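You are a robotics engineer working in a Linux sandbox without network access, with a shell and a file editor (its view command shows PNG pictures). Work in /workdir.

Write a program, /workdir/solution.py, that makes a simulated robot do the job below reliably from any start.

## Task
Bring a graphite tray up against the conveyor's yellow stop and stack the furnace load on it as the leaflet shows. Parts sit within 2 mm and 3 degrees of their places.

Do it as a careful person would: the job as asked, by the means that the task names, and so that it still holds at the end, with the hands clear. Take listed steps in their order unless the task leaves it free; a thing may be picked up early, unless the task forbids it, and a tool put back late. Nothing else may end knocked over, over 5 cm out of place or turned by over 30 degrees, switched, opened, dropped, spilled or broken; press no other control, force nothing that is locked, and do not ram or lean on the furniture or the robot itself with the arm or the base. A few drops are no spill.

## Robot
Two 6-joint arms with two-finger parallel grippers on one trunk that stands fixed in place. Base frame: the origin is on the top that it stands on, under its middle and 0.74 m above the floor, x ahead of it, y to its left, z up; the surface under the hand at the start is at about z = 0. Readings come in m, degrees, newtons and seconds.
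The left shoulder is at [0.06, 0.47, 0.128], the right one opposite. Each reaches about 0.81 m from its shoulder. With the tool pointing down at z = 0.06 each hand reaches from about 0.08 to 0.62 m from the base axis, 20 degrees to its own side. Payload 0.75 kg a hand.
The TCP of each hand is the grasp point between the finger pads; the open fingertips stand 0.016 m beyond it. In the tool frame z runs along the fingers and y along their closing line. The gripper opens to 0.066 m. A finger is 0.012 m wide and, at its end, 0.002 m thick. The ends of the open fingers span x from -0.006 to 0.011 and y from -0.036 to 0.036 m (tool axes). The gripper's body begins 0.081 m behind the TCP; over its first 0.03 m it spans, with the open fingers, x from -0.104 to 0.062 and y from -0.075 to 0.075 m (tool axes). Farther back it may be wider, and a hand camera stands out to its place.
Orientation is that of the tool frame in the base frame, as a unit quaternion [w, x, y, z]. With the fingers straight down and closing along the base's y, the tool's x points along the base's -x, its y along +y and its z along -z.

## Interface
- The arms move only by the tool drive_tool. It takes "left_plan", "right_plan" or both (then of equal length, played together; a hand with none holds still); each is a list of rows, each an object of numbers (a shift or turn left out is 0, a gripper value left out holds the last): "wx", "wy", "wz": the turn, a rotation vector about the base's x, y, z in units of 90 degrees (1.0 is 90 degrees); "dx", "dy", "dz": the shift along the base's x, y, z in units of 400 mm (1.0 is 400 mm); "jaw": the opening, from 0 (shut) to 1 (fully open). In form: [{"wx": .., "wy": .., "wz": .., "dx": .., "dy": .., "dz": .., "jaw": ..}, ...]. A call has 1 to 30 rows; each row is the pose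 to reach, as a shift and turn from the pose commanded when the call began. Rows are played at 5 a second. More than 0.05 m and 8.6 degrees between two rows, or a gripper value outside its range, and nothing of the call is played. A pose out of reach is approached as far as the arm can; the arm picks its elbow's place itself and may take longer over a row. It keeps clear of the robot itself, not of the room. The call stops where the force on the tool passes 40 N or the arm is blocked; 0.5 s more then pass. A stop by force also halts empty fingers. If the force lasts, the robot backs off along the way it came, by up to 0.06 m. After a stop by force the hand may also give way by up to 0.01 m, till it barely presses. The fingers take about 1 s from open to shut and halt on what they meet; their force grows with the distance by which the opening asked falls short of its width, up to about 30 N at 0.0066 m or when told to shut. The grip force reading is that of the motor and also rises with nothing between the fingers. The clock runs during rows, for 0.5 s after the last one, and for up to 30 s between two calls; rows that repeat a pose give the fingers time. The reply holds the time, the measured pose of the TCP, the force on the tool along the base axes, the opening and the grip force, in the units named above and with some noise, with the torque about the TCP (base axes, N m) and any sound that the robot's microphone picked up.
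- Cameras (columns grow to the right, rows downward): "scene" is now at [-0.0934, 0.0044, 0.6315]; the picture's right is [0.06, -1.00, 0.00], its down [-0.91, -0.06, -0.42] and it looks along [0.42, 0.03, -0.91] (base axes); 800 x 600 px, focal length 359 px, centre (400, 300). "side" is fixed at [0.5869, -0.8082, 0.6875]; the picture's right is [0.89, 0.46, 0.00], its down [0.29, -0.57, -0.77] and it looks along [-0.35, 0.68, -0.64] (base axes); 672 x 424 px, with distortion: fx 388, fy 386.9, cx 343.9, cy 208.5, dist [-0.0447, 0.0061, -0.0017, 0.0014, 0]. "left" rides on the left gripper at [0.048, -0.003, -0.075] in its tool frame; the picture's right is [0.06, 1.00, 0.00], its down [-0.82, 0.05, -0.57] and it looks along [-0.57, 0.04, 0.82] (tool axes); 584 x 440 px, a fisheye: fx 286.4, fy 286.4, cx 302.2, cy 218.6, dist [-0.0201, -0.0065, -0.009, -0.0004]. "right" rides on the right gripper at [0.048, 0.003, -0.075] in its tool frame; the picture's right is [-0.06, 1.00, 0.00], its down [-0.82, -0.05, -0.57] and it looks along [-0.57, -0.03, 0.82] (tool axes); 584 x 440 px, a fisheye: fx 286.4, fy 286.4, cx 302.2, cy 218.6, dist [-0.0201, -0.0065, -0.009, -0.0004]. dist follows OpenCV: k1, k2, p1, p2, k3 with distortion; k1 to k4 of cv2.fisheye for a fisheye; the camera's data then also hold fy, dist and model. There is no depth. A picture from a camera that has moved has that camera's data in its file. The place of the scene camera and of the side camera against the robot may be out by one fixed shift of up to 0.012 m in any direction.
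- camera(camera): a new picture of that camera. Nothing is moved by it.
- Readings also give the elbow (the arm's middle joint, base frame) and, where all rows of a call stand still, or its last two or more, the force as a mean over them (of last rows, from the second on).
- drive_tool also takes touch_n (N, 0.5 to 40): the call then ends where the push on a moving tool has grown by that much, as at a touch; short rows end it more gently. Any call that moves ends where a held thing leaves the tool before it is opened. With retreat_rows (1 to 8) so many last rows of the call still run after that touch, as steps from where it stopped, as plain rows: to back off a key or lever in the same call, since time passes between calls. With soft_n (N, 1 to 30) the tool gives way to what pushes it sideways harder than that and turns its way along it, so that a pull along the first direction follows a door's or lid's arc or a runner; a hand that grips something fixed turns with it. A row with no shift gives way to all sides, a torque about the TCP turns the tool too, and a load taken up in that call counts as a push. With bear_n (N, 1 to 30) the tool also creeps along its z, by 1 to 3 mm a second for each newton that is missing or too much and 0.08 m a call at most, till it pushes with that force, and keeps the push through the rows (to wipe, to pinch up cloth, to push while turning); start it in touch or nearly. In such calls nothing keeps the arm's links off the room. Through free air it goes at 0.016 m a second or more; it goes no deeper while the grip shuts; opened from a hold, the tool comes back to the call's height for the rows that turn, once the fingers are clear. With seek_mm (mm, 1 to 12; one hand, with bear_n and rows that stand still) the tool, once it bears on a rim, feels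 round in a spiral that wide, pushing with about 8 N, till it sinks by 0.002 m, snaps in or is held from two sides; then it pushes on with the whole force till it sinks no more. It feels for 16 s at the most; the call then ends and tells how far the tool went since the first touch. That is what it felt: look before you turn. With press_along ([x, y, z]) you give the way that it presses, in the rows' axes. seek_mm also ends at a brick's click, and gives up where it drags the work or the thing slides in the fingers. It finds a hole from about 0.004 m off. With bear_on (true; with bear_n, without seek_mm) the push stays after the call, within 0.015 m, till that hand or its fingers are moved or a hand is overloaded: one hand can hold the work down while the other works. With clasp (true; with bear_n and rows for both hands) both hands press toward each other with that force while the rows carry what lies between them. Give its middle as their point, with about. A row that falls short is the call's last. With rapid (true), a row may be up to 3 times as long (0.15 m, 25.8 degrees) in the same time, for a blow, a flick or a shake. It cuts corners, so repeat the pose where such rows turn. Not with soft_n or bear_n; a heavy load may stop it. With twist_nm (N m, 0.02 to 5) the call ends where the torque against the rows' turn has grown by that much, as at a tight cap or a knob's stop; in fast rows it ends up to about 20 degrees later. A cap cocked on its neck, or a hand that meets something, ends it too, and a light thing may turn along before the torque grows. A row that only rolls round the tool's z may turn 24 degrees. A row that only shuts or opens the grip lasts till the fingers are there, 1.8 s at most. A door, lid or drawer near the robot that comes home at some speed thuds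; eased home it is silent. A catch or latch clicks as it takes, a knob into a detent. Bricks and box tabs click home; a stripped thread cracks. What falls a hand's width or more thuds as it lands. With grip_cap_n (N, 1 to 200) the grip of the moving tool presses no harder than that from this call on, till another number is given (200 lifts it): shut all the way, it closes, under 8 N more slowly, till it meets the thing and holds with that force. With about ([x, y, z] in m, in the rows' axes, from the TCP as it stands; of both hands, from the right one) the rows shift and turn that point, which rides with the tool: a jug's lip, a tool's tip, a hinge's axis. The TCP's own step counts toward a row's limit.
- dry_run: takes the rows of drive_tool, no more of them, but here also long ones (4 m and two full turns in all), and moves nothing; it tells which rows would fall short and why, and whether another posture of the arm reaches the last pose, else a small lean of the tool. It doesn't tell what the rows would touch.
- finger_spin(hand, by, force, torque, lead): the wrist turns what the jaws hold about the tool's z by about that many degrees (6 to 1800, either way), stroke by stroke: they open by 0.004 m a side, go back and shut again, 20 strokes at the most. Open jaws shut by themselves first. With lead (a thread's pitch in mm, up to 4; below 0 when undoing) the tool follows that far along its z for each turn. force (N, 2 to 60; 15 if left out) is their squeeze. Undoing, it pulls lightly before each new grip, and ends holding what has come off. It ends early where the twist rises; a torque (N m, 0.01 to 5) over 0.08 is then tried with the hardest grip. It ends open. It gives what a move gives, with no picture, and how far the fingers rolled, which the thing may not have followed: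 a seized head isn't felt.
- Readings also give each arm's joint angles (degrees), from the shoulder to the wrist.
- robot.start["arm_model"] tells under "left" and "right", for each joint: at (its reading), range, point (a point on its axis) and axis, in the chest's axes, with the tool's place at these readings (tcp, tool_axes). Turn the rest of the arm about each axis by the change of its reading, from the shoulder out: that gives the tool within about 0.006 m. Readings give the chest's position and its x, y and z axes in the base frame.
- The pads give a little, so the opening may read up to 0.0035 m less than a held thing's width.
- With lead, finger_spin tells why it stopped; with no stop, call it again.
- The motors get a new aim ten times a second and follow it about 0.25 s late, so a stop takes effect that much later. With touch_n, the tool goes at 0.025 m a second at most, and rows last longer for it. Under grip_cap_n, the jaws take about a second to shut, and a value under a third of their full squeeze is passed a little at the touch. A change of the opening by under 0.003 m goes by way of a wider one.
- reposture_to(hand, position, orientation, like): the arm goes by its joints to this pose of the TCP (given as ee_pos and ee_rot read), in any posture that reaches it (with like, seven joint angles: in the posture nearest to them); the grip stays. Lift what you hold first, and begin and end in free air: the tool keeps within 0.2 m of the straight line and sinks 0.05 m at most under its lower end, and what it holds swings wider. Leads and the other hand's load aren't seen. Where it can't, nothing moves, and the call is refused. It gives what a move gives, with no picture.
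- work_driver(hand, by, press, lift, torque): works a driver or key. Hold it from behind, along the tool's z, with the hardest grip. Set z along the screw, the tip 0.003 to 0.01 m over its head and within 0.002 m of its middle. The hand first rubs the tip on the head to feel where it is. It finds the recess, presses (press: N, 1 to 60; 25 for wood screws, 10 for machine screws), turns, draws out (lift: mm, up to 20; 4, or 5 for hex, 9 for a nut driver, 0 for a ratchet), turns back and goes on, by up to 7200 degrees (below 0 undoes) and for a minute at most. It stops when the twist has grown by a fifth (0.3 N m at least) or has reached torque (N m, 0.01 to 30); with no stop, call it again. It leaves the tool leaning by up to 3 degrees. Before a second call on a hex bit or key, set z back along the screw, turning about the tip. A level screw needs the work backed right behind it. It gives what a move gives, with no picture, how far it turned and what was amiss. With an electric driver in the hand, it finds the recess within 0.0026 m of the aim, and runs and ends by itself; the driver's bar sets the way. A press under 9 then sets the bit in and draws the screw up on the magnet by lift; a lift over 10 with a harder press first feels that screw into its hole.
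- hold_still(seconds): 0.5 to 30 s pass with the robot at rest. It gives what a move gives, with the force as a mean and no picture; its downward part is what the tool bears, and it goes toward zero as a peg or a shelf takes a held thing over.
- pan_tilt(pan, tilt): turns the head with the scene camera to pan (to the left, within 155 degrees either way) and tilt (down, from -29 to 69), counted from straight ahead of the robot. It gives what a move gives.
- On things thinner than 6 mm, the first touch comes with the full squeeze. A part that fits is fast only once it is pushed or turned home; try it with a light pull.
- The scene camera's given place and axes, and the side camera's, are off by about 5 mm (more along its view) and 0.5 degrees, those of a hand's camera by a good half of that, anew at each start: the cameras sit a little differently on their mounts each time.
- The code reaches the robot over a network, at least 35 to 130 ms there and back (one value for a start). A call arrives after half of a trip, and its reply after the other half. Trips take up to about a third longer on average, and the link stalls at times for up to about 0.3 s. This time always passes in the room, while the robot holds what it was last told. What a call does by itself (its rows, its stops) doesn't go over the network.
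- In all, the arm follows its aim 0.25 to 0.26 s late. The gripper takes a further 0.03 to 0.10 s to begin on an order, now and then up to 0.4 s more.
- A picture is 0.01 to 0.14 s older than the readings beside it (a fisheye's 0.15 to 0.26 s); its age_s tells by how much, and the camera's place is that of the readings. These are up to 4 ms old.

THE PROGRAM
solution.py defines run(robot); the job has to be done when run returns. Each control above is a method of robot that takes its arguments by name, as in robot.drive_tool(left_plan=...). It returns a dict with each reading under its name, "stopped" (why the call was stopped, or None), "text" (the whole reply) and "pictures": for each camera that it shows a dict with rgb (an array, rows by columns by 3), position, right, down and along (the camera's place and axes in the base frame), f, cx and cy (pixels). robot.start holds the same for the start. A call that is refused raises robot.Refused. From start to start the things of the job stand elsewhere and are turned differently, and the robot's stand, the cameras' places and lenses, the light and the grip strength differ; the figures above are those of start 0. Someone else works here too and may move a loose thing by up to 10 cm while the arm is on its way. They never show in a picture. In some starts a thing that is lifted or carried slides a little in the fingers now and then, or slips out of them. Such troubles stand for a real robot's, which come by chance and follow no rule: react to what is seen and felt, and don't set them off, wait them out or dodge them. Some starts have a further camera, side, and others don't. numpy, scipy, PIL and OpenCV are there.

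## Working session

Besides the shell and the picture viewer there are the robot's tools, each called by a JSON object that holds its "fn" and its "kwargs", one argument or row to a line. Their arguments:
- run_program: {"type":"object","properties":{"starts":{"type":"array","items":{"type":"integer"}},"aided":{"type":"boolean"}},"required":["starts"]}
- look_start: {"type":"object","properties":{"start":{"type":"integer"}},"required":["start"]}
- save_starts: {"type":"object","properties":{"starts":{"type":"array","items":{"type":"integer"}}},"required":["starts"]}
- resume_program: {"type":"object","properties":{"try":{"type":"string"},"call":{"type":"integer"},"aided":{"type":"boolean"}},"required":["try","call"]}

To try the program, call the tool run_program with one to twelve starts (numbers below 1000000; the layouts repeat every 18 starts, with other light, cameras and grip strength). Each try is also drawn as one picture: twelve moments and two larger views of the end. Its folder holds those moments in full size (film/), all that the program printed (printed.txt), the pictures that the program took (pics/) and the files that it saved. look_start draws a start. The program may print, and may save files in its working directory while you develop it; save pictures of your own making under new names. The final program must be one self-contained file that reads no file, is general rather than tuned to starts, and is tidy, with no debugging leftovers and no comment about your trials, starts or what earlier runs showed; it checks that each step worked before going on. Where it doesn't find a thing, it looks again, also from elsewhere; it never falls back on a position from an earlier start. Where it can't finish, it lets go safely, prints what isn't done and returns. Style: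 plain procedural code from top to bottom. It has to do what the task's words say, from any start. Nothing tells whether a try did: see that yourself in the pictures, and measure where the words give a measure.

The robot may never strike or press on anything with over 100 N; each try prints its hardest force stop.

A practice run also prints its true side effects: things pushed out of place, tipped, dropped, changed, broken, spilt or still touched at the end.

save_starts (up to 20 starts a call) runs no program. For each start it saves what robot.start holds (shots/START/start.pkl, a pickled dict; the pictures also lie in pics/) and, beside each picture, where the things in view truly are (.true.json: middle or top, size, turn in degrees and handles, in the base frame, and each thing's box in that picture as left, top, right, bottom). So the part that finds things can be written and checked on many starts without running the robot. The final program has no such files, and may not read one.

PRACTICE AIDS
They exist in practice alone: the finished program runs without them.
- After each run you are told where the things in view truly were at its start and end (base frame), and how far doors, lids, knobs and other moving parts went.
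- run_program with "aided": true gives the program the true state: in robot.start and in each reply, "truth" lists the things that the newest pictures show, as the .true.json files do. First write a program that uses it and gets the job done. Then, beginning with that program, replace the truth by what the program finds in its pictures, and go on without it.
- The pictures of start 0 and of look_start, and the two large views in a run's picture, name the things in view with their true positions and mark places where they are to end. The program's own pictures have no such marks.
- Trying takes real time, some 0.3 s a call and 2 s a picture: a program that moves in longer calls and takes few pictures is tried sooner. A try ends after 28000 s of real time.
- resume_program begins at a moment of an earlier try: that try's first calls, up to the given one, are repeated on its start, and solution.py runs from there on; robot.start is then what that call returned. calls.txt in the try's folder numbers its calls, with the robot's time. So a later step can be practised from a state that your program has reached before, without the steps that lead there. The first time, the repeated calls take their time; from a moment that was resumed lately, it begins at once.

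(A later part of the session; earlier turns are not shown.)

```bash
cd /workdir && sed -n 1,330p src/c_see.py
```

```text
# ---------------------------------------------------------------- pictures

def project(pic, points):
    """The pixels of points in the camera's frame."""
    lens, (x, y, z) = pic.lens, np.moveaxis(points, -1, 0)
    if pic.fisheye:
        off = np.hypot(x, y) + 1e-12
        angle = np.minimum(np.arctan2(off, z), 1.3)
        scale = angle * np.polyval(np.r_[lens["dist"][::-1], 1], angle ** 2) / off
    else:
        scale = 1 / np.maximum(z, 1e-6)
    return np.stack([lens["f"] * x * scale + lens["cx"], lens.get("fy", lens["f"]) * y * scale + lens["cy"]], -1)


def rays(pic, pixels):
    """The directions of pixels in the camera's frame."""
    lens = pic.lens
    flat = (np.asarray(pixels, float) - (lens["cx"], lens["cy"])) / (lens["f"], lens.get("fy", lens["f"]))
    off = norm(flat, axis=-1, keepdims=True) + 1e-12
    angle = off if pic.fisheye else np.arctan(off)
    for _ in range(5 * pic.fisheye):
        angle = off / np.polyval(np.r_[lens["dist"][::-1], 1], np.minimum(angle, 1.3) ** 2)
    return np.concatenate([flat / off * np.sin(angle), np.cos(angle)], -1)


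def look_up(image, pixels, outside):
    column, row = np.moveaxis(np.round(pixels).astype(int), -1, 0)
    inside = (column >= 0) & (column < image.shape[1]) & (row >= 0) & (row < image.shape[0])
    return np.where(inside, image[row * inside, column * inside], outside)


def pixels_of(pic, points):
    return project(pic, carry(inv(pic.pose), points))


def spread_out(pic, flags):
    """Turns a flag for each of pic.rays into one for each pixel."""
    return flags.reshape(len(pic.rgb) // 4, -1).repeat(4, 0).repeat(4, 1)


def covered(pic, pose, solids, grow):
    """The pixels in which these solids show, from a camera at this pose."""
    return spread_out(pic, cast(pose[:3, 3], pic.rays @ pose[:3, :3].T, solids, grow)[1] >= 0)


def develop(data, arm=None):
    """A picture with its camera's pose, a softened copy, and a colour class for each pixel."""
    pic = Record(rgb=np.asarray(data["rgb"]), lens=data, fisheye=data.get("model") == "fisheye", arm=arm, pose=camera_pose(data))
    rows, columns = pic.rgb.shape[:2]
    pic.rays = rays(pic, grid(np.arange(rows // 4), np.arange(columns // 4))[:, ::-1] * 4 + 1.5)
    pic.soft = cv2.GaussianBlur(pic.rgb.astype(np.float32), (0, 0), 0.6)
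    red, green, blue = np.moveaxis(cv2.GaussianBlur(pic.soft, (0, 0), 0.8), -1, 0)
    total = red + green + blue + 30
    greenness = (green - np.maximum(red, blue)) / total
    pic.classes = np.select([greenness > 0.04, (np.minimum(red, green) - blue) / total > 0.12,
                             ((blue - red) / total > 0.11) & (greenness < 0.02)], [GREEN, YELLOW, BLUE], GREY).astype(np.uint8)
    pic.inside = np.zeros((rows, columns), bool)
    pic.inside[5:-5, 5:-5] = True
    if arm:
        pic.joints, pic.opening = arm.joints, arm.opening
        pic.pose = tool_at(arm) @ arm.mount
        pic.inside &= np.hypot(*np.meshgrid(np.arange(columns) - data["cx"], np.arange(rows) - data["cy"])) < 279
        pic.classes[covered(pic, arm.mount, finger_solids(arm.opening), 3.5 * MM)] = UNSEEN
    pic.classes[~pic.inside] = UNSEEN
    return pic


def search(score, spread, rounds=8):
    """The best-scoring vector, sought by repeated sampling from a shrinking cloud."""
    best = np.zeros(len(spread))
    for _ in range(rounds):
        trials = RANDOM.multivariate_normal(best, spread, 200)
        elite = trials[np.argsort(-score(trials))[:20]]
        best, spread = elite.mean(0), 0.7 * np.cov(elite.T) + 0.3 * spread
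    return best


def edge_peaks(pic, pixels, normals, dark, reach):
    """The four strongest edges (or dark lines) across each pixel: their offsets and strengths."""
    offsets = np.arange(-reach - 2, reach + 2.1, 0.5)
    profile = 0
    for along in (-1.2, 0, 1.2):
        spots = ((pixels + along * normals[:, ::-1] * (1, -1))[:, None] + offsets[:, None] * normals[:, None]).astype(np.float32)
        profile = profile + cv2.remap(pic.soft, spots[..., 0], spots[..., 1], cv2.INTER_CUBIC, borderMode=cv2.BORDER_REPLICATE) / 3
    light = profile.mean(2)
    jump = np.sqrt(((profile[:, 5:-3] - profile[:, 3:-5]) ** 2).mean(2))
    dent = 0.7 * np.minimum(light[:, 8:], light[:, :-8]) + 0.3 * np.maximum(light[:, 8:], light[:, :-8]) - light[:, 4:-4]
    response = np.where(dark[:, None], dent, jump)
    before, here, after = response[:, :-2], response[:, 1:-1], response[:, 2:]
    where = offsets[5:-5] + 0.25 * (before - after) / np.minimum(before - 2 * here + after, -1e-6)
    height = np.where((here > before) & (here >= after) & (here > 0), here, 0)
    best = np.argsort(-height, 1)[:, :4]
    height = np.take_along_axis(height, best, 1)
    return np.take_along_axis(where, best, 1), height ** 2 / (height ** 2 + 9) * np.sqrt(height / (height[:, :1] + 1e-6))


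def track(pic, bodies, poses_at, state, spread, scales):
    """Fits edge models to the picture. `poses_at(state)` puts each body in the camera's frame, the
    state is held to zero by `spread`, and edges are matched ever more narrowly by `scales` (pixels).
    Gives the state, the picture's information on it, and each body's matched and shown edge length."""
    def pixels_at(state, points):
        return project(pic, np.vstack([carry(pose, p) for pose, p in zip(poses_at(state), points)]))

    def across(state):
        return ((pixels_at(state, points) - pixels) * normals).sum(1)

    edges, points = np.vstack(bodies), [middles(body) for body in bodies]
    if not len(edges):
        return state, np.zeros_like(spread), np.zeros(len(bodies)), np.zeros(len(bodies))
    pixels = pixels_at(state, points)
    run = pixels_at(state, [body[:, 3:6] for body in bodies]) - pixels_at(state, [body[:, :3] for body in bodies])
    length = norm(run, axis=1) + 1e-9
    normals = run[:, ::-1] * (1, -1) / length[:, None]
    shown = edges[:, 7] * np.minimum(1, length / 3) * look_up(pic.inside, pixels, False)
    offsets, strengths = edge_peaks(pic, pixels, normals, edges[:, 6] > 0, max(3, round(2.2 * scales[0])))
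    slope = np.stack([across(state + nudge) / 1e-6 for nudge in 1e-6 * np.eye(len(state))], 1)
    prior = inv(spread)
    for scale in np.repeat(scales, 3):
        misses = offsets - across(state)[:, None]
        votes = strengths * np.exp(-0.5 * (misses / scale) ** 2)
        total = votes.sum(1)
        weight = shown * total / (total + 0.15) / max(0.6 * scale, 0.6) ** 2
        information = slope.T @ (slope * weight[:, None])
        pull = slope.T @ (weight * (votes * misses).sum(1) / (total + 1e-9))
        state = state + np.linalg.solve(information + prior, pull - prior @ state)
    matched = shown * (strengths * np.exp(-0.5 * (offsets - across(state)[:, None]) ** 2)).max(1)
    owner = np.repeat(np.arange(len(bodies)), [len(body) for body in bodies])
    return state, information, np.bincount(owner, matched, len(bodies)), np.bincount(owner, shown, len(bodies))


def in_sight(pic, camera, pose, edges, solids, farthest=0.42):
    """Those edges of a body that the camera can see past the fingers and the solids."""
    points = carry(pose, middles(edges))
    local = carry(inv(camera), points)
    keep = (edges[:, 7] > 0) & (norm(local, axis=1) < farthest) & (look_up(pic.classes, project(pic, local), UNSEEN) != UNSEEN)
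    keep[keep] = ~hidden(camera[:3, 3], points[keep], solids, -0.3 * MM)
    return edges[keep]


# ---------------------------------------------------------------- calibration against the conveyor
# One covariance, w.doubt, covers both arms (joint offsets, camera mount and base: 18 numbers each),
# both trays (6 each) and the conveyor's place on the table (3).

def arm_doubt():
    return np.r_[DEG * np.array([1.5, 0.5, 0.5, 4, 2.5, 4]), MM * np.array([2.5, 2.5, 4]), [0.4 * DEG] * 3,
                 MM * np.array([4, 4, 3]), DEG * np.array([0.3, 0.3, 0.3])]


def renew_doubt(w, first, sigmas):
    rows = slice(first, first + len(sigmas))
    w.doubt[rows, :] = w.doubt[:, rows] = 0
    w.doubt[rows, rows] = np.diag(np.square(sigmas))


def doubt_tray(w, tray, shift, turn, lift=0.05 * MM, lean=0.02 * DEG):
    renew_doubt(w, 36 + 6 * tray.index, [shift, shift, lift, lean, lean, turn])


def camera_link(w, arm, joints):
    """How the camera, its mount and the two trays move against the conveyor with each calibrated number."""
    link, first = np.zeros((24, 51)), 18 * arm.index
    frames = [arm.base @ f for f in chain(arm, joints + arm.offsets)]
    camera = frames[-1] @ arm.mount
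    axes = [(f[:3, axis], f[:3, 3]) for f, axis in zip(frames, JOINT_AXES)] + [(axis, arm.shoulder) for axis in np.eye(3)]
    axes.append((-w.conveyor[:3, 2], w.conveyor[:3, 3]))
    for column, (axis, point) in zip([first + i for i in (0, 1, 2, 3, 4, 5, 15, 16, 17)] + [50], axes):
        link[:6, column] = np.r_[np.cross(axis, camera[:3, 3] - point) @ camera[:3, :3], axis @ camera[:3, :3]]
    link[:3, first + 12:first + 15] = camera[:3, :3].T
    link[:6, first + 6:first + 12] = link[6:12, first + 6:first + 12] = np.eye(6)
    link[12:, 36:48] = np.eye(12)
    link[:3, 48:50] = -camera[:3, :3].T @ w.conveyor[:3, :2]
    return link


def correct(w, change):
    for arm, part in zip(w.arms, change[:36].reshape(2, 18)):
        arm.offsets = arm.offsets + part[:6]
        arm.mount = arm.mount @ twist(part[6:12])
        arm.base = frame(arm.shoulder) @ twist(part[12:]) @ frame(-arm.shoulder) @ arm.base
    shift = w.conveyor @ planar(change[48:]) @ inv(w.conveyor)
    w.conveyor = shift @ w.conveyor
    for tray in w.trays:
        tray.pose = shift @ tray.pose @ twist(change[36 + 6 * tray.index:][:6])
    for part in w.parts:
        if part.place:
            part.pose = part.place.tray.pose @ part.place.seat


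def align_colours(w, pic, camera, spread):
    """A rough correction of the camera's pose that lays the conveyor's colours over the picture's."""
    across, along = np.linspace(-0.08, 0.08, 14), np.arange(-0.1, BELT_END, 0.012)
    marks = [(grid(across, (-0.021, -0.012, -0.003), [STOP_TOP]), (-2, 3, -2, -2, 0)),
             (grid(across, (STOP_BACK, 0), (0.052, 0.061)), (-2, 3, -2, -2, 0)),
             (grid(across, (-0.035, -0.05, -0.075, -0.11), [0]), (0, -3, -2, 1, 0)),
             (grid(across, (0.008, 0.02, 0.04, 0.07), [BELT_TOP]), (0.5, -3, 1, -2, 0)),
             (grid((-0.103, -0.092, 0.092, 0.103), along[6:], [RAIL_TOP]), (1, -2, -1, -1, 0.4)),
             (grid((-0.085, -0.05, 0.05, 0.085), along[9:], [BELT_TOP]), (0.6, -2, 1, -1, 0.4)),
             (grid((-0.15, -0.125, -0.11, 0.11, 0.125, 0.15), along, [0]), (-0.5, -2, -1, 1, 0.4))]
    points = carry(w.conveyor, np.vstack([points for points, _ in marks]))
    agreement = np.vstack([np.tile(scores, (len(points), 1)) for points, scores in marks])
    keep = (norm(points - camera[:3, 3], axis=1) < 0.45) & ~hidden(camera[:3, 3], points, placed(w.conveyor, conveyor_solids()), -MM)
    points, agreement, firmness = points[keep], agreement[keep], inv(spread)
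    return search(lambda trials: agreement[np.arange(len(points)), look_up(
        pic.classes, project(pic, carry(inv(camera @ twist(trials)), points)), UNSEEN)].sum(1)
        - 3 * ((trials @ firmness) * trials).sum(1), spread, 10)


def fit_scene(w, pic):
    """Fits the conveyor, the trays and the fingers to a hand's picture and refines the calibration.
    A further picture from the same posture tells about the trays alone. Leaves in pic.trays the pose
    of each tray that was found, as the calibrated arm would reach it."""
    arm, other = pic.arm, w.arms[1 - pic.arm.index]
    camera, link = tool_at(arm, pic.joints) @ arm.mount, camera_link(w, arm, pic.joints)
    noise = np.repeat([0.35 * MM, 0.1 * DEG, 0.2 * MM, 0.1 * DEG] + [0.1 * MM, 0.04 * DEG] * 2, 3)
    play = link[:, 18 * arm.index:][:, :6] * JOINT_PLAY
    spread = link @ w.doubt @ link.T + play @ play.T + np.diag(noise ** 2)
    solids = obstacles(w) + placed(tool_at(other), finger_solids(other.opening))
    solids += [solid for holder in w.arms if holder.holds for solid in thing_solids(holder.holds)]
    fingers = finger_edges(pic.opening)[:0 if arm.holds else None]
    lost = np.trace(spread[3:6, 3:6]) > (1.3 * DEG) ** 2
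    pic.pose, pic.trays, pic.fitted = camera, {}, False

    def poses_at(state):
        back = inv(camera @ twist(state[:6]))
        return ([back @ w.conveyor, inv(arm.mount @ twist(state[6:12]))]
                + [back @ tray.pose @ twist(state[12 + 6 * tray.index:][:6]) for tray in trays])

    for _ in range(6 if lost else 1):
        trays, state = list(w.trays), np.zeros(24)
        if lost:
            state = spread[:, :6] @ np.linalg.solve(spread[:6, :6], align_colours(w, pic, camera, 1.5 * spread[:6, :6]))
        for scales in ([6, 4, 2.5], [3, 2, 1.3], [1.3, 0.9])[int(np.diag(spread)[np.arange(24) % 6 < 3].max() < (1.5 * MM) ** 2):]:
            here = camera @ twist(state[:6])
            poses = [here @ pose for pose in poses_at(state)]
            eyes = [carry(inv(pose), here[:3, 3]) for pose in poses]
            bodies = [in_sight(pic, here, poses[0], conveyor_edges(eyes[0]), solids), fingers]
            bodies += [in_sight(pic, here, pose, tray_edges(eye, pose[2, 3] > RAIL_TOP + 8 * MM), solids, 0.33)
                       for pose, eye in zip(poses[2:], eyes[2:])]
            state, information, matched, shown = track(pic, bodies, poses_at, state, spread, scales)
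            if scales[0] == 3:
                trays = [tray for tray, m, s in zip(trays, matched[2:], shown[2:]) if s > 20 and m > 0.35 * s]
        pic.matched, pic.shown = matched, shown
        share = (matched.sum() - matched[1]) / (shown.sum() - shown[1] + 1e-9)
        needed = 0.8 if lost else 0.5 if share > 0.75 else 0.7
        pic.fitted = shown.sum() - shown[1] > 60 and share > 0.55 and matched[0] >= needed * shown[0] - 5
        if pic.fitted:
            break
    else:
        return
    gain = w.doubt @ link.T
    conveyor, _, *seen = poses_at(state)
    learns = np.full(51, np.abs(pic.joints - arm.pictured_at).max() > 0.2 * DEG)
    learns[36:48], arm.pictured_at = True, pic.joints
    correct(w, learns * (gain @ np.linalg.solve(spread, state)))
    w.doubt -= (learns[:, None] | learns) * (gain @ np.linalg.solve(np.eye(24) + information @ spread, information) @ gain.T)
    w.doubt = (w.doubt + w.doubt.T) / 2
    pic.pose = tool_at(arm, pic.joints) @ arm.mount
    pic.conveyor = pic.pose @ conveyor
    pic.trays = {tray.index: pic.pose @ pose for tray, pose, m, s in zip(trays, seen, matched[2:], shown[2:]) if s > 60 and m > 0.5 * s}


def photo(w, arm):
    pic = develop(w.robot.camera(camera=arm.name)["pictures"][arm.name], arm)
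    carriers = [other for other in w.arms if other.holds and other.holds.kind == "tray"]
    for other in carriers:
        doubt_tray(w, other.holds, 3 * MM, DEG, 2 * MM, 1.5 * DEG)
    fit_scene(w, pic)
    for other in carriers:
        if other.holds.index in pic.trays:
            other.grip = inv(tool_at(other)) @ pic.trays[other.holds.index]
    for other in w.arms:
        take_reading(other, other.reading)
    return pic


def view_of(w, arm, point, span, turn=0.0, tilt=-15 * DEG):
    """Joint angles from which the hand's camera sees the point, as near as can be to this distance,
    this turn away from the arm's own heading and this tilt; and the cost of that view."""
    options = grid(DEG * np.arange(-150, 151, 15), DEG * np.arange(-30, 46, 7.5), span + np.array([-0.04, 0, 0.04, 0.09]))
    sight = np.array([TIP_X, 0, TIP_Z]) - arm.mount[:3, 3]
    poses = frame(point) @ pointing(heading_to(arm, point) + options[:, 0], options[:, 1])
    poses = poses @ frame(-arm.mount[:3, 3] - options[:, 2:] * sight / norm(sight))
    joints = joints_for(arm, poses)
    costs = 0.3 * strain(arm, joints) + np.abs(options - (turn, tilt, span)) @ (1 / (45 * DEG), 1 / (15 * DEG), 1 / 0.04)
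    solids, points = obstacles(w) + [loose_parts_layer()], hand_points(FULL_OPENING)
    around, screens = hoop(14 * MM, 0, 6) + point, room_solids(w)
    around = around[distance(around, screens) > 0]
    best, found = np.inf, None
    for i in np.argsort(costs):
        if costs[i] >= best:
            break
        cost = costs[i] + 1.5 * hidden((poses[i] @ arm.mount)[:3, 3], around, screens).sum()
        if cost < best and clearance(poses[i], points, solids) > 22 * MM and clearance(poses[i], points, w.fixtures) > 35 * MM:
            best, found = cost, joints[i]
    return best, found


def look_at(w, arms, point, span, turn=0.0, tilt=-15 * DEG):
    """A picture of the point by whichever of these arms has the better view, or None."""
    views = [view_of(w, arm, point, span, turn, tilt) + (arm,) for arm in arms]
    for _, joints, arm in sorted(views, key=lambda view: view[0] + 1.5 * view[2].parked):
        if joints is not None and route(w, arm, joints, FULL_OPENING)[1] < 4 * MM:
            go(w, arm, joints, FULL_OPENING)
            return photo(w, arm)
    return None


def sight_conveyor(pic):
    """The conveyor's rough pose: a yellow bar of the stop's size with green belt on one side."""
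    cell = 4 * MM
    spots = grid(np.arange(-0.1, 0.8, cell), np.arange(-0.7, 0.7, cell), [STOP_TOP - 0.01])
    classes = look_up(pic.classes, pixels_of(pic, spots), UNSEEN)
    count, blobs = cv2.connectedComponents((classes == YELLOW).reshape(round(0.9 / cell), -1).astype(np.uint8))
    across = np.linspace(-0.08, 0.08, 9)
    marks = [(YELLOW, grid(across, (-0.02, -0.012, -0.004), [STOP_TOP])), (YELLOW, grid(across, (STOP_BACK, 0), [0.058])),
             (GREEN, grid(across, (0.02, 0.03, 0.04), [BELT_TOP])),
             (GREY, grid((-0.097, 0.097), np.arange(0, 0.5, 0.02), [RAIL_TOP])),
             (BLUE, grid((-0.15, 0.15), np.arange(-0.05, 0.45, 0.02), [0]))]

    def agreement(poses):
        return sum((look_up(pic.classes, pixels_of(pic, carry(poses, points)), UNSEEN) == colour).mean(-1) for colour, points in marks)

    best, found = 3.0, None
    for blob in range(1, count):
        cells = spots[blobs.ravel() == blob, :2]
        if 100 < len(cells) < 2500:
            along = np.linalg.eigh(np.cov(cells.T))[1][:, 1]
            for side in (0, np.pi):
                guess = frame(np.r_[cells.mean(0), 0], (0, 0, np.arctan2(along[1], along[0]) + side)) @ frame((0, 0.02, 0))
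                pose = guess @ planar(search(lambda trials: agreement(guess @ planar(trials)), np.diag([0.012, 0.02, 4 * DEG]) ** 2))
```

```bash
cd /workdir && sed -n 331,660p src/c_see.py
```

```text
                if agreement(pose) > best:
                    best, found = agreement(pose), pose
    return found


def find_conveyor(w):
    """Looks with the scene camera, and failing that with each hand from several places."""
    for arm, spot in [(None, None)] * 2 + list(product(w.arms, [(0.3, -0.1, 0), (0.3, 0.1, 0), (0.3, -0.3, 0), (0.3, 0.3, 0)])):
        if arm:
            joints = view_of(w, arm, spot, 0.38, tilt=0.0)[1]
            if joints is None:
                continue
            go(w, arm, joints)
        name = arm.name if arm else "scene"
        pose = sight_conveyor(develop(w.robot.camera(camera=name)["pictures"][name], arm))
        if pose is not None:
            w.conveyor, w.card = pose, pose @ frame((RAIL_OUT + 0.02, 0.19, 0))
            renew_doubt(w, 48, [15 * MM, 15 * MM, 2 * DEG])
            return
    raise Setback("the conveyor was not found")


def tray_on_belt(w, pics, others):
    """The rough pose of a tray besides these others, as a stretch of the belt that shows no green."""
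    stations = np.arange(0, BELT_END, 2 * MM)
    green, seen = np.zeros(len(stations)), np.zeros(len(stations))
    for pic in pics:
        spots = carry(w.conveyor, grid(np.linspace(-0.06, 0.06, 13), stations, [BELT_TOP + 3 * MM]))
        classes = look_up(pic.classes, pixels_of(pic, spots), UNSEEN)
        weight = (classes != UNSEEN) * ((pic.pose[2, 3] - BELT_TOP) / norm(spots - pic.pose[:3, 3], axis=1)) ** 6
        green += (weight * (classes == GREEN)).reshape(13, -1).sum(0)
        seen += weight.reshape(13, -1).sum(0)
    green, known = green / (seen + 1e-9), seen > 0.3
    centres = stations[(stations > TRAY_Y - 4 * MM) & (stations < BELT_END - TRAY_Y)]
    off = np.abs(stations - centres[:, None])
    on, beside = (off < TRAY_Y) & known, (off > TRAY_Y) & (off < TRAY_Y + 14 * MM) & known
    scores = ((beside * green).sum(1) - (on * green).sum(1)) / 14 - (on.sum(1) < 90)
    for tray in others:
        scores[np.abs(centres - carry(inv(w.conveyor), tray.pose[:3, 3])[1]) < 2 * TRAY_Y - 6 * MM] = -1
    return w.conveyor @ frame((0, centres[np.argmax(scores)], BELT_TOP + TRAY_THICK)) if scores.max() > 0.1 else None


def find_trays(w, pics):
    for index in range(len(w.trays), 2):
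        pose = tray_on_belt(w, pics, w.trays)
        if pose is not None:
            w.trays.append(Record(kind="tray", index=index, pose=pose, held=False))
            doubt_tray(w, w.trays[-1], 4 * MM, DEG)


def find_card(w, pics):
    """Locates the leaflet as a rectangle that is brighter in red than what is around it."""
    slant = np.hypot(1, CARD_LEAN)
    outline = rectangle(0, CARD_TOP * slant, -CARD_HALF, CARD_HALF, 0, (14, 20))
    outward = np.cross(outline[:, 3:6] - outline[:, :3], (0, 0, 1))
    outward /= norm(outward, axis=1, keepdims=True)
    plane = spin(1, -np.arctan2(1, CARD_LEAN))
    strips = [np.vstack([carry(plane, middles(outline) + side * width * outward) for width in (0.005, 0.015, 0.035)]) for side in (-1, 1)]
    reds = [np.where((pic.classes == UNSEEN) | covered(pic, pic.pose, placed(w.conveyor, conveyor_solids()), 2 * MM),
                     np.nan, np.log(pic.soft[..., 0] + 10)) for pic in pics]
    guess = w.conveyor @ frame((RAIL_OUT + 0.08, 0.19, 0))

    def contrast(trials):
        total = 0
        for pic, red in zip(pics, reds):
            inner, outer = (look_up(red, pixels_of(pic, carry(guess @ planar(trials), strip)), np.nan) for strip in strips)
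            total = total + np.nansum(np.clip(inner - outer, -0.5, 0.8), -1)
        return total

    found = search(contrast, np.diag([0.04, 0.06, 8 * DEG]) ** 2, 10)
    if contrast(found) > 30:
        w.card = guess @ planar(found)
    return contrast(found) > 30


def calibrate(w, arm, views):
    """Looks at the conveyor from several sides, then fits all those pictures afresh with what they taught."""
    before, conveyor, doubt, trays = dict(vars(arm)), w.conveyor, w.doubt.copy(), list(w.trays)
    for _ in range(3):
        pics = [look_at(w, [arm], carry(w.conveyor, (0, along, BELT_TOP + 0.02)), span, turn * DEG, tilt * DEG)
                for along, span, turn, tilt in views]
        pics = sorted(filter(None, pics), key=lambda pic: pic.fitted)
        for _ in range(2):
            find_trays(w, [pic for pic in pics if pic.fitted])
            renew_doubt(w, 18 * arm.index, arm_doubt())
            for pic in pics:
                fit_scene(w, pic)
        if sum(pic.fitted for pic in pics) >= len(views) - 1:
            return pics
        arm.offsets, arm.base, arm.mount = before["offsets"], before["base"], before["mount"]
        w.conveyor, w.doubt, w.trays = conveyor, doubt.copy(), list(trays)
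        views = [(along + 0.02, span + 0.03, -turn, tilt - 7) for along, span, turn, tilt in views]
    raise Setback(f"the {arm.name} arm could not be calibrated")


# ---------------------------------------------------------------- finding the things

def fit_thing(w, pic, kind, pose, sigmas, but=None):
    """Fits a part or a tray from a first guess, within these errors of its shift and of its turn.
    Gives its pose, the share of its edges that are in sight, and how well those match."""
    spread, state = np.diag(np.square(sigmas)), np.zeros(6)
    solids = [solid for solid in obstacles(w, but) if distance([pose[:3, 3]], [solid])[0] < 0.12]
    back, span = inv(pic.pose), norm(pose[:3, 3] - pic.pose[:3, 3])
    wide = np.clip(max(sigmas[:2]) / span * pic.lens["f"], 1.3, 5)

    def poses_at(state):
        return [back @ frame(state[:3]) @ pose @ frame(turn=state[3:])]

    for scales in ([wide, (wide + 1.3) / 2, 1.3], [1.3, 0.9]):
        here = pic.pose @ poses_at(state)[0]
        eye = carry(inv(here), pic.pose[:3, 3])
        edges = tray_edges(eye, True) if kind == "tray" else part_edges(kind, eye)
        body = in_sight(pic, pic.pose, here, edges, solids)
        state, _, matched, shown = track(pic, [body], poses_at, state, spread, scales)
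    return Record(kind=kind, pose=pic.pose @ poses_at(state)[0], sight=len(body) / len(edges), span=span,
                  match=matched[0] / (shown[0] + 1e-9), evidence=matched[0] - 0.5 * shown[0])


def part_sigmas(shift, lift, lean):
    return [shift, shift, lift, lean, lean, 1e-5]


def refind_tray(w, tray):
    """Looks for a tray that has been moved along the belt, or has fallen onto what lay below it."""
    along, others = carry(inv(w.conveyor), tray.pose[:3, 3])[1], [other for other in w.trays if other is not tray]
    last, flat, tray.pose = tray.pose, BELT_TOP + TRAY_THICK, raised(tray.pose, -1)
    pics = [look_at(w, w.arms[:1], carry(w.conveyor, (0, along + shift, flat)), 0.26, RANDOM.uniform(25, 55) * DEG) for shift in (-0.1, 0.06, 0)]
    pics = list(filter(None, pics))
    guesses = [pose for pose in [tray_on_belt(w, pics, others)] if pose is not None]
    guesses += [w.conveyor @ frame((0, along + shift, flat + (front + rear) / 2), ((rear - front) / (2 * TRAY_Y), 0, 0))
                for front, rear, shift in product(*[MM * np.array([0, 40, 20])] * 2, MM * np.array([0, 12, -12, 24, -24, 36, 48, 60]))]
    best = Record(match=0, evidence=0, pose=last)
    for guess in guesses if pics else []:
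        for _ in range(2):
            fit = fit_thing(w, pics[-1], "tray", guess, [4 * MM, 6 * MM, 5 * MM, 3 * DEG, 2 * DEG, 2 * DEG], tray)
            best, guess = max(best, fit, key=lambda f: f.evidence), fit.pose
        if best.match > 0.75:
            break
    tray.pose = best.pose
    if best.match < 0.55:
        raise Setback("a tray was not found")
    doubt_tray(w, tray, 2 * MM, DEG, 2 * MM, DEG)
    for pic in pics[::-1]:
        fit_scene(w, pic)


def grounds(w):
    """What a loose part can rest on: the table, the belt and the trays, each with its height."""
    trays = [Record(solid=thing_solids(tray)[0], height=tray.pose[2, 3], tray=tray) for tray in w.trays if not tray.held]
    return [Record(solid=box(-1, 1, -1, 1, -1, 0), height=0, tray=None, colour=BLUE),
            Record(solid=placed(w.conveyor, conveyor_solids())[3], height=BELT_TOP, tray=None, colour=GREEN)] + trays


def pale_areas(pic, area, colour):
    """The pixels of an area of this colour that are paler than round about."""
    red, green, blue = np.moveaxis(cv2.GaussianBlur(pic.soft, (0, 0), 0.8), -1, 0)
    depth = ((blue if colour == BLUE else green) - red) / (red + green + blue + 30)
    small, weight = depth[2::4, 2::4], (area & (depth > 0.04))[2::4, 2::4].astype(np.float32)
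    around = 0.04
    for _ in range(3):
        plain = weight * (small > around - 0.025)
        around = (cv2.GaussianBlur(plain * small, (0, 0), 12) + 1e-4 * small.max()) / (cv2.GaussianBlur(plain, (0, 0), 12) + 1e-4)
    return depth < cv2.resize(around, depth.shape[::-1]) - 0.05


def disc(radius):
    return cv2.getStructuringElement(cv2.MORPH_ELLIPSE, (2 * int(radius) + 1,) * 2)


def busy_areas(pic, area, tray):
    """The pixels of a tray among edges that are not its own. Its sheen makes brightness useless."""
    light = np.log(cv2.GaussianBlur(pic.soft.sum(2), (0, 0), 0.8) + 30)
    edges = (cv2.morphologyEx(light, cv2.MORPH_GRADIENT, np.ones((3, 3))) > 0.14) * cv2.erode(area.astype(np.uint8), disc(3))
    pose = pic.trays.get(tray.index, tray.pose)
    own = tray_edges(carry(inv(pose), pic.pose[:3, 3]), True)
    pieces = pixels_of(pic, carry(pose, own[own[:, 7] > 0, :6].reshape(-1, 3))).reshape(-1, 2, 2)
    cv2.polylines(edges, list(np.round(pieces).astype(np.int32)), False, 0, 5)
    per_mm = pic.lens["f"] * MM / max(0.12, pic.pose[2, 3] - pose[2, 3])
    return cv2.morphologyEx(cv2.morphologyEx(edges, cv2.MORPH_CLOSE, disc(9 * per_mm)), cv2.MORPH_OPEN, disc(3 * per_mm)) > 0


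def stands_out(pic, area, ground):
    """For each pixel of a ground's area: +1 where something seems to lie on it, else -1."""
    marked = busy_areas(pic, area, ground.tray) if ground.tray else pale_areas(pic, area, ground.colour)
    return (area * (2 * marked - 1)).astype(np.float32)


def at_height(pic, pixels, height):
    directions = rays(pic, pixels) @ pic.pose[:3, :3].T
    return pic.pose[:3, 3] + directions * ((height - pic.pose[2, 3]) / np.minimum(directions[..., 2], -0.05))[..., None]


def match_outline(pic, evidence, kind, pose):
    """Slides a part's outline over the evidence; gives the best score and its pose."""
    centre = carry(pose, half_way(kind))
    per_mm = pic.lens["f"] * MM / norm(centre - pic.pose[:3, 3])
    half, reach = int(30 * per_mm), int(20 * per_mm)
    corner = np.round(pixels_of(pic, centre)).astype(int) - half
    outline = np.zeros((2 * half + 1, 2 * half + 1), np.uint8)
    for radius, bottom, top in SHAPES[kind].steps:
        corners = pixels_of(pic, carry(pose, np.vstack([hoop(radius, z, 24) for z in (bottom, top)]))) - corner
        cv2.fillConvexPoly(outline, cv2.convexHull(np.round(corners * 8).astype(np.int32)), 1, shift=3)
    halo = cv2.dilate(outline, disc(5 * per_mm)) - outline
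    template = (outline / outline.sum() - halo / halo.sum()).astype(np.float32) / 2
    size = 2 * (half + reach) + 1
    window = cv2.warpAffine(evidence, np.c_[np.eye(2), reach - corner], (size, size))
    _, score, _, at = cv2.minMaxLoc(cv2.matchTemplate(window, template, cv2.TM_CCORR))
    moved = at_height(pic, pixels_of(pic, centre) + at - reach, centre[2])
    return score, frame(moved - centre) @ pose


def identify(w, pic, evidence, spot, lacking, last):
    """The part that best explains a patch at this spot, or None. The kinds that are lacking are
    favoured, and so is the part that was last seen here; those alone may also have fallen over."""
    fits, uneven = [], spot[2] > BELT_TOP + MM
    for kind, shape in SHAPES.items():
        was_here = last is not None and last.kind == kind
        may_have_fallen = w.begun and (kind in lacking or was_here and fallen(last))
        for lean in [0] + (shape.falls if may_have_fallen else []):
            lying = 0 < lean < np.pi
            outlines = [match_outline(pic, evidence, kind, frame(spot) @ resting(kind, heading, lean))
                        for heading in np.arange(18 if lying else 1) * 20 * DEG]
            for outline, pose in sorted(outlines, key=lambda found: -found[0])[:4]:
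                if outline > 0.25:
                    sigmas = part_sigmas(2 * MM, 1.5 * MM if uneven else MM, (8 if lying else 4 if uneven else 0.2) * DEG)
                    fit = fit_thing(w, pic, kind, pose, sigmas)
                    fit.score = fit.match + match_outline(pic, evidence, kind, fit.pose)[0]
                    fit.score -= 0.1 * (lean > 0) + 0.1 * (kind not in lacking and not was_here)
                    if fit.sight > 0.5 and fit.match > 0.5 and fit.score > (0.9 if was_here and not lean else 1.1):
                        fits.append(fit)
    solids = obstacles(w)
    return max([fit for fit in fits if distance([centre_of(fit)], solids)[0] > 4 * MM], key=lambda fit: fit.score, default=None)


def open_view(w, pic, points):
    """Which points the picture shows well enough to find a part there."""
    reach = points - pic.pose[:3, 3]
    good = (norm(reach, axis=1) < 0.4) & (-reach[:, 2] > 0.6 * norm(reach, axis=1))
    for corner in hoop(15 * MM, 0, 4):
        good &= look_up(pic.classes, pixels_of(pic, points + corner), UNSEEN) != UNSEEN
    good[good] = ~hidden(pic.pose[:3, 3], points[good], room_solids(w) + [thing_solids(tray)[0] for tray in w.trays])
    return good


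def patches(w, pic, evidence, height):
    """The spots at this height where something of a part's size stands out."""
    steps = np.arange(-110, 111) * 3 * MM
    spots = grid(pic.pose[0, 3] + steps, pic.pose[1, 3] + steps, [height + 0.01])
    plan = look_up(evidence, pixels_of(pic, spots), 0).reshape(len(steps), -1).astype(np.float32)
    blob = cv2.GaussianBlur(plan, (0, 0), 3) - cv2.GaussianBlur(plan, (0, 0), 9)
    peaks = np.flatnonzero((blob > 0.3) & (blob == cv2.dilate(blob, np.ones((9, 9)))) & (cv2.GaussianBlur(plan, (0, 0), 3) > -0.2))
    peaks = peaks[open_view(w, pic, spots[peaks])]
    return list(spots[peaks[np.argsort(-blob.ravel()[peaks])]] - (0, 0, 0.01))


def loose_parts(w):
    return [part for part in w.parts if not part.held and not part.place]


def lacking_kinds(w):
    return [kind for kind, shape in SHAPES.items() if sum(part.kind == kind for part in w.parts) < shape.count]


def forget(w, part):
    w.parts = [other for other in w.parts if other is not part]
    w.last_seen = centre_of(part)


def note_parts(w, pic):
    """Brings the list of loose parts up to date with what the picture shows."""
    loose, eye, last_seen = loose_parts(w), pic.pose[:3, 3], w.last_seen
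    centres = np.array([centre_of(part) for part in loose]).reshape(-1, 3)
    doubted = [part for part, shown, centre in zip(loose, open_view(w, pic, centres), centres)
               if shown and norm(centre - eye) < max(0.25, part.span)]
    lacking = lacking_kinds(w)
    astray = w.begun and (lacking or any(centre_of(part)[2] > BELT_TOP for part in doubted))
    for part in doubted:
        forget(w, part)
    surfaces = grounds(w)[:None if astray else 1]
    which = cast(eye, pic.rays @ pic.pose[:3, :3].T, [ground.solid for ground in surfaces] + obstacles(w), 1.5 * MM)[1]
    for index, ground in enumerate(surfaces):
        evidence = stands_out(pic, spread_out(pic, which == index) & (pic.classes != UNSEEN), ground)
        known = [(np.r_[centre_of(part)[:2], ground.height], part) for part in doubted if 0 < centre_of(part)[2] - ground.height < 30 * MM]
        for spot, last in known + [(spot, None) for spot in patches(w, pic, evidence, ground.height)]:
            if any(norm(centre_of(part) - spot - (0, 0, 0.01)) < 20 * MM for part in w.parts):
                continue
            fit = identify(w, pic, evidence, spot, lacking, last)
            if fit is None or any(norm(centre_of(part) - centre_of(fit)) < 19 * MM for part in w.parts):
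                continue
            same = [part for part in doubted if norm(centre_of(part) - centre_of(fit)) < 12 * MM]
            part = same[0] if same else Record(span=np.inf, held=False, place=None, moves=0, failures=0)
            if fit.span < 1.3 * part.span or norm(centre_of(part) - centre_of(fit)) > 4 * MM:
                part.kind, part.pose, part.span = fit.kind, fit.pose, fit.span
            w.parts.append(part)
            doubted = [other for other in doubted if other is not part]
    w.last_seen = centre_of(doubted[0]) if doubted else last_seen


def seek_parts(w, enough, radius=1.0):
    """Looks outward from where a part was last seen, until enough is found or all has been seen."""
    cells = grid(np.arange(-0.02, 0.68, 0.02), np.arange(-0.56, 0.59, 0.02), [0.01])
    for ground in sorted(grounds(w), key=lambda ground: ground.height) if w.begun else []:
        over = distance(cells * (1, 1, 0) + (0, 0, ground.height - 5 * MM), [ground.solid]) < 0
        cells[over, 2] = ground.height + 0.01
    reach = np.min([norm(cells[:, :2] - arm.shoulder[:2], axis=1) for arm in w.arms], 0)
    centre = w.last_seen
    cells = cells[(reach < 0.69) & (distance(cells, room_solids(w)) > 8 * MM) & (norm(cells[:, :2] - centre[:2], axis=1) < radius)]
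    while len(cells) and not enough():
        worth = np.exp(-norm(cells[:, :2] - centre[:2], axis=1) / 0.15)
        target = np.argmax((norm(cells[:, None] - cells, axis=2) < 0.1) @ worth)
        pic = look_at(w, w.arms, cells[target], RANDOM.uniform(0.22, 0.28) if w.begun else 0.28, RANDOM.uniform(-30, 30) * DEG)
        done = norm(cells - cells[target], axis=1) < (0.03 if pic else 0.06)
        if pic:
            note_parts(w, pic)
            done |= open_view(w, pic, cells)
        cells = cells[~done]
    return enough()
```

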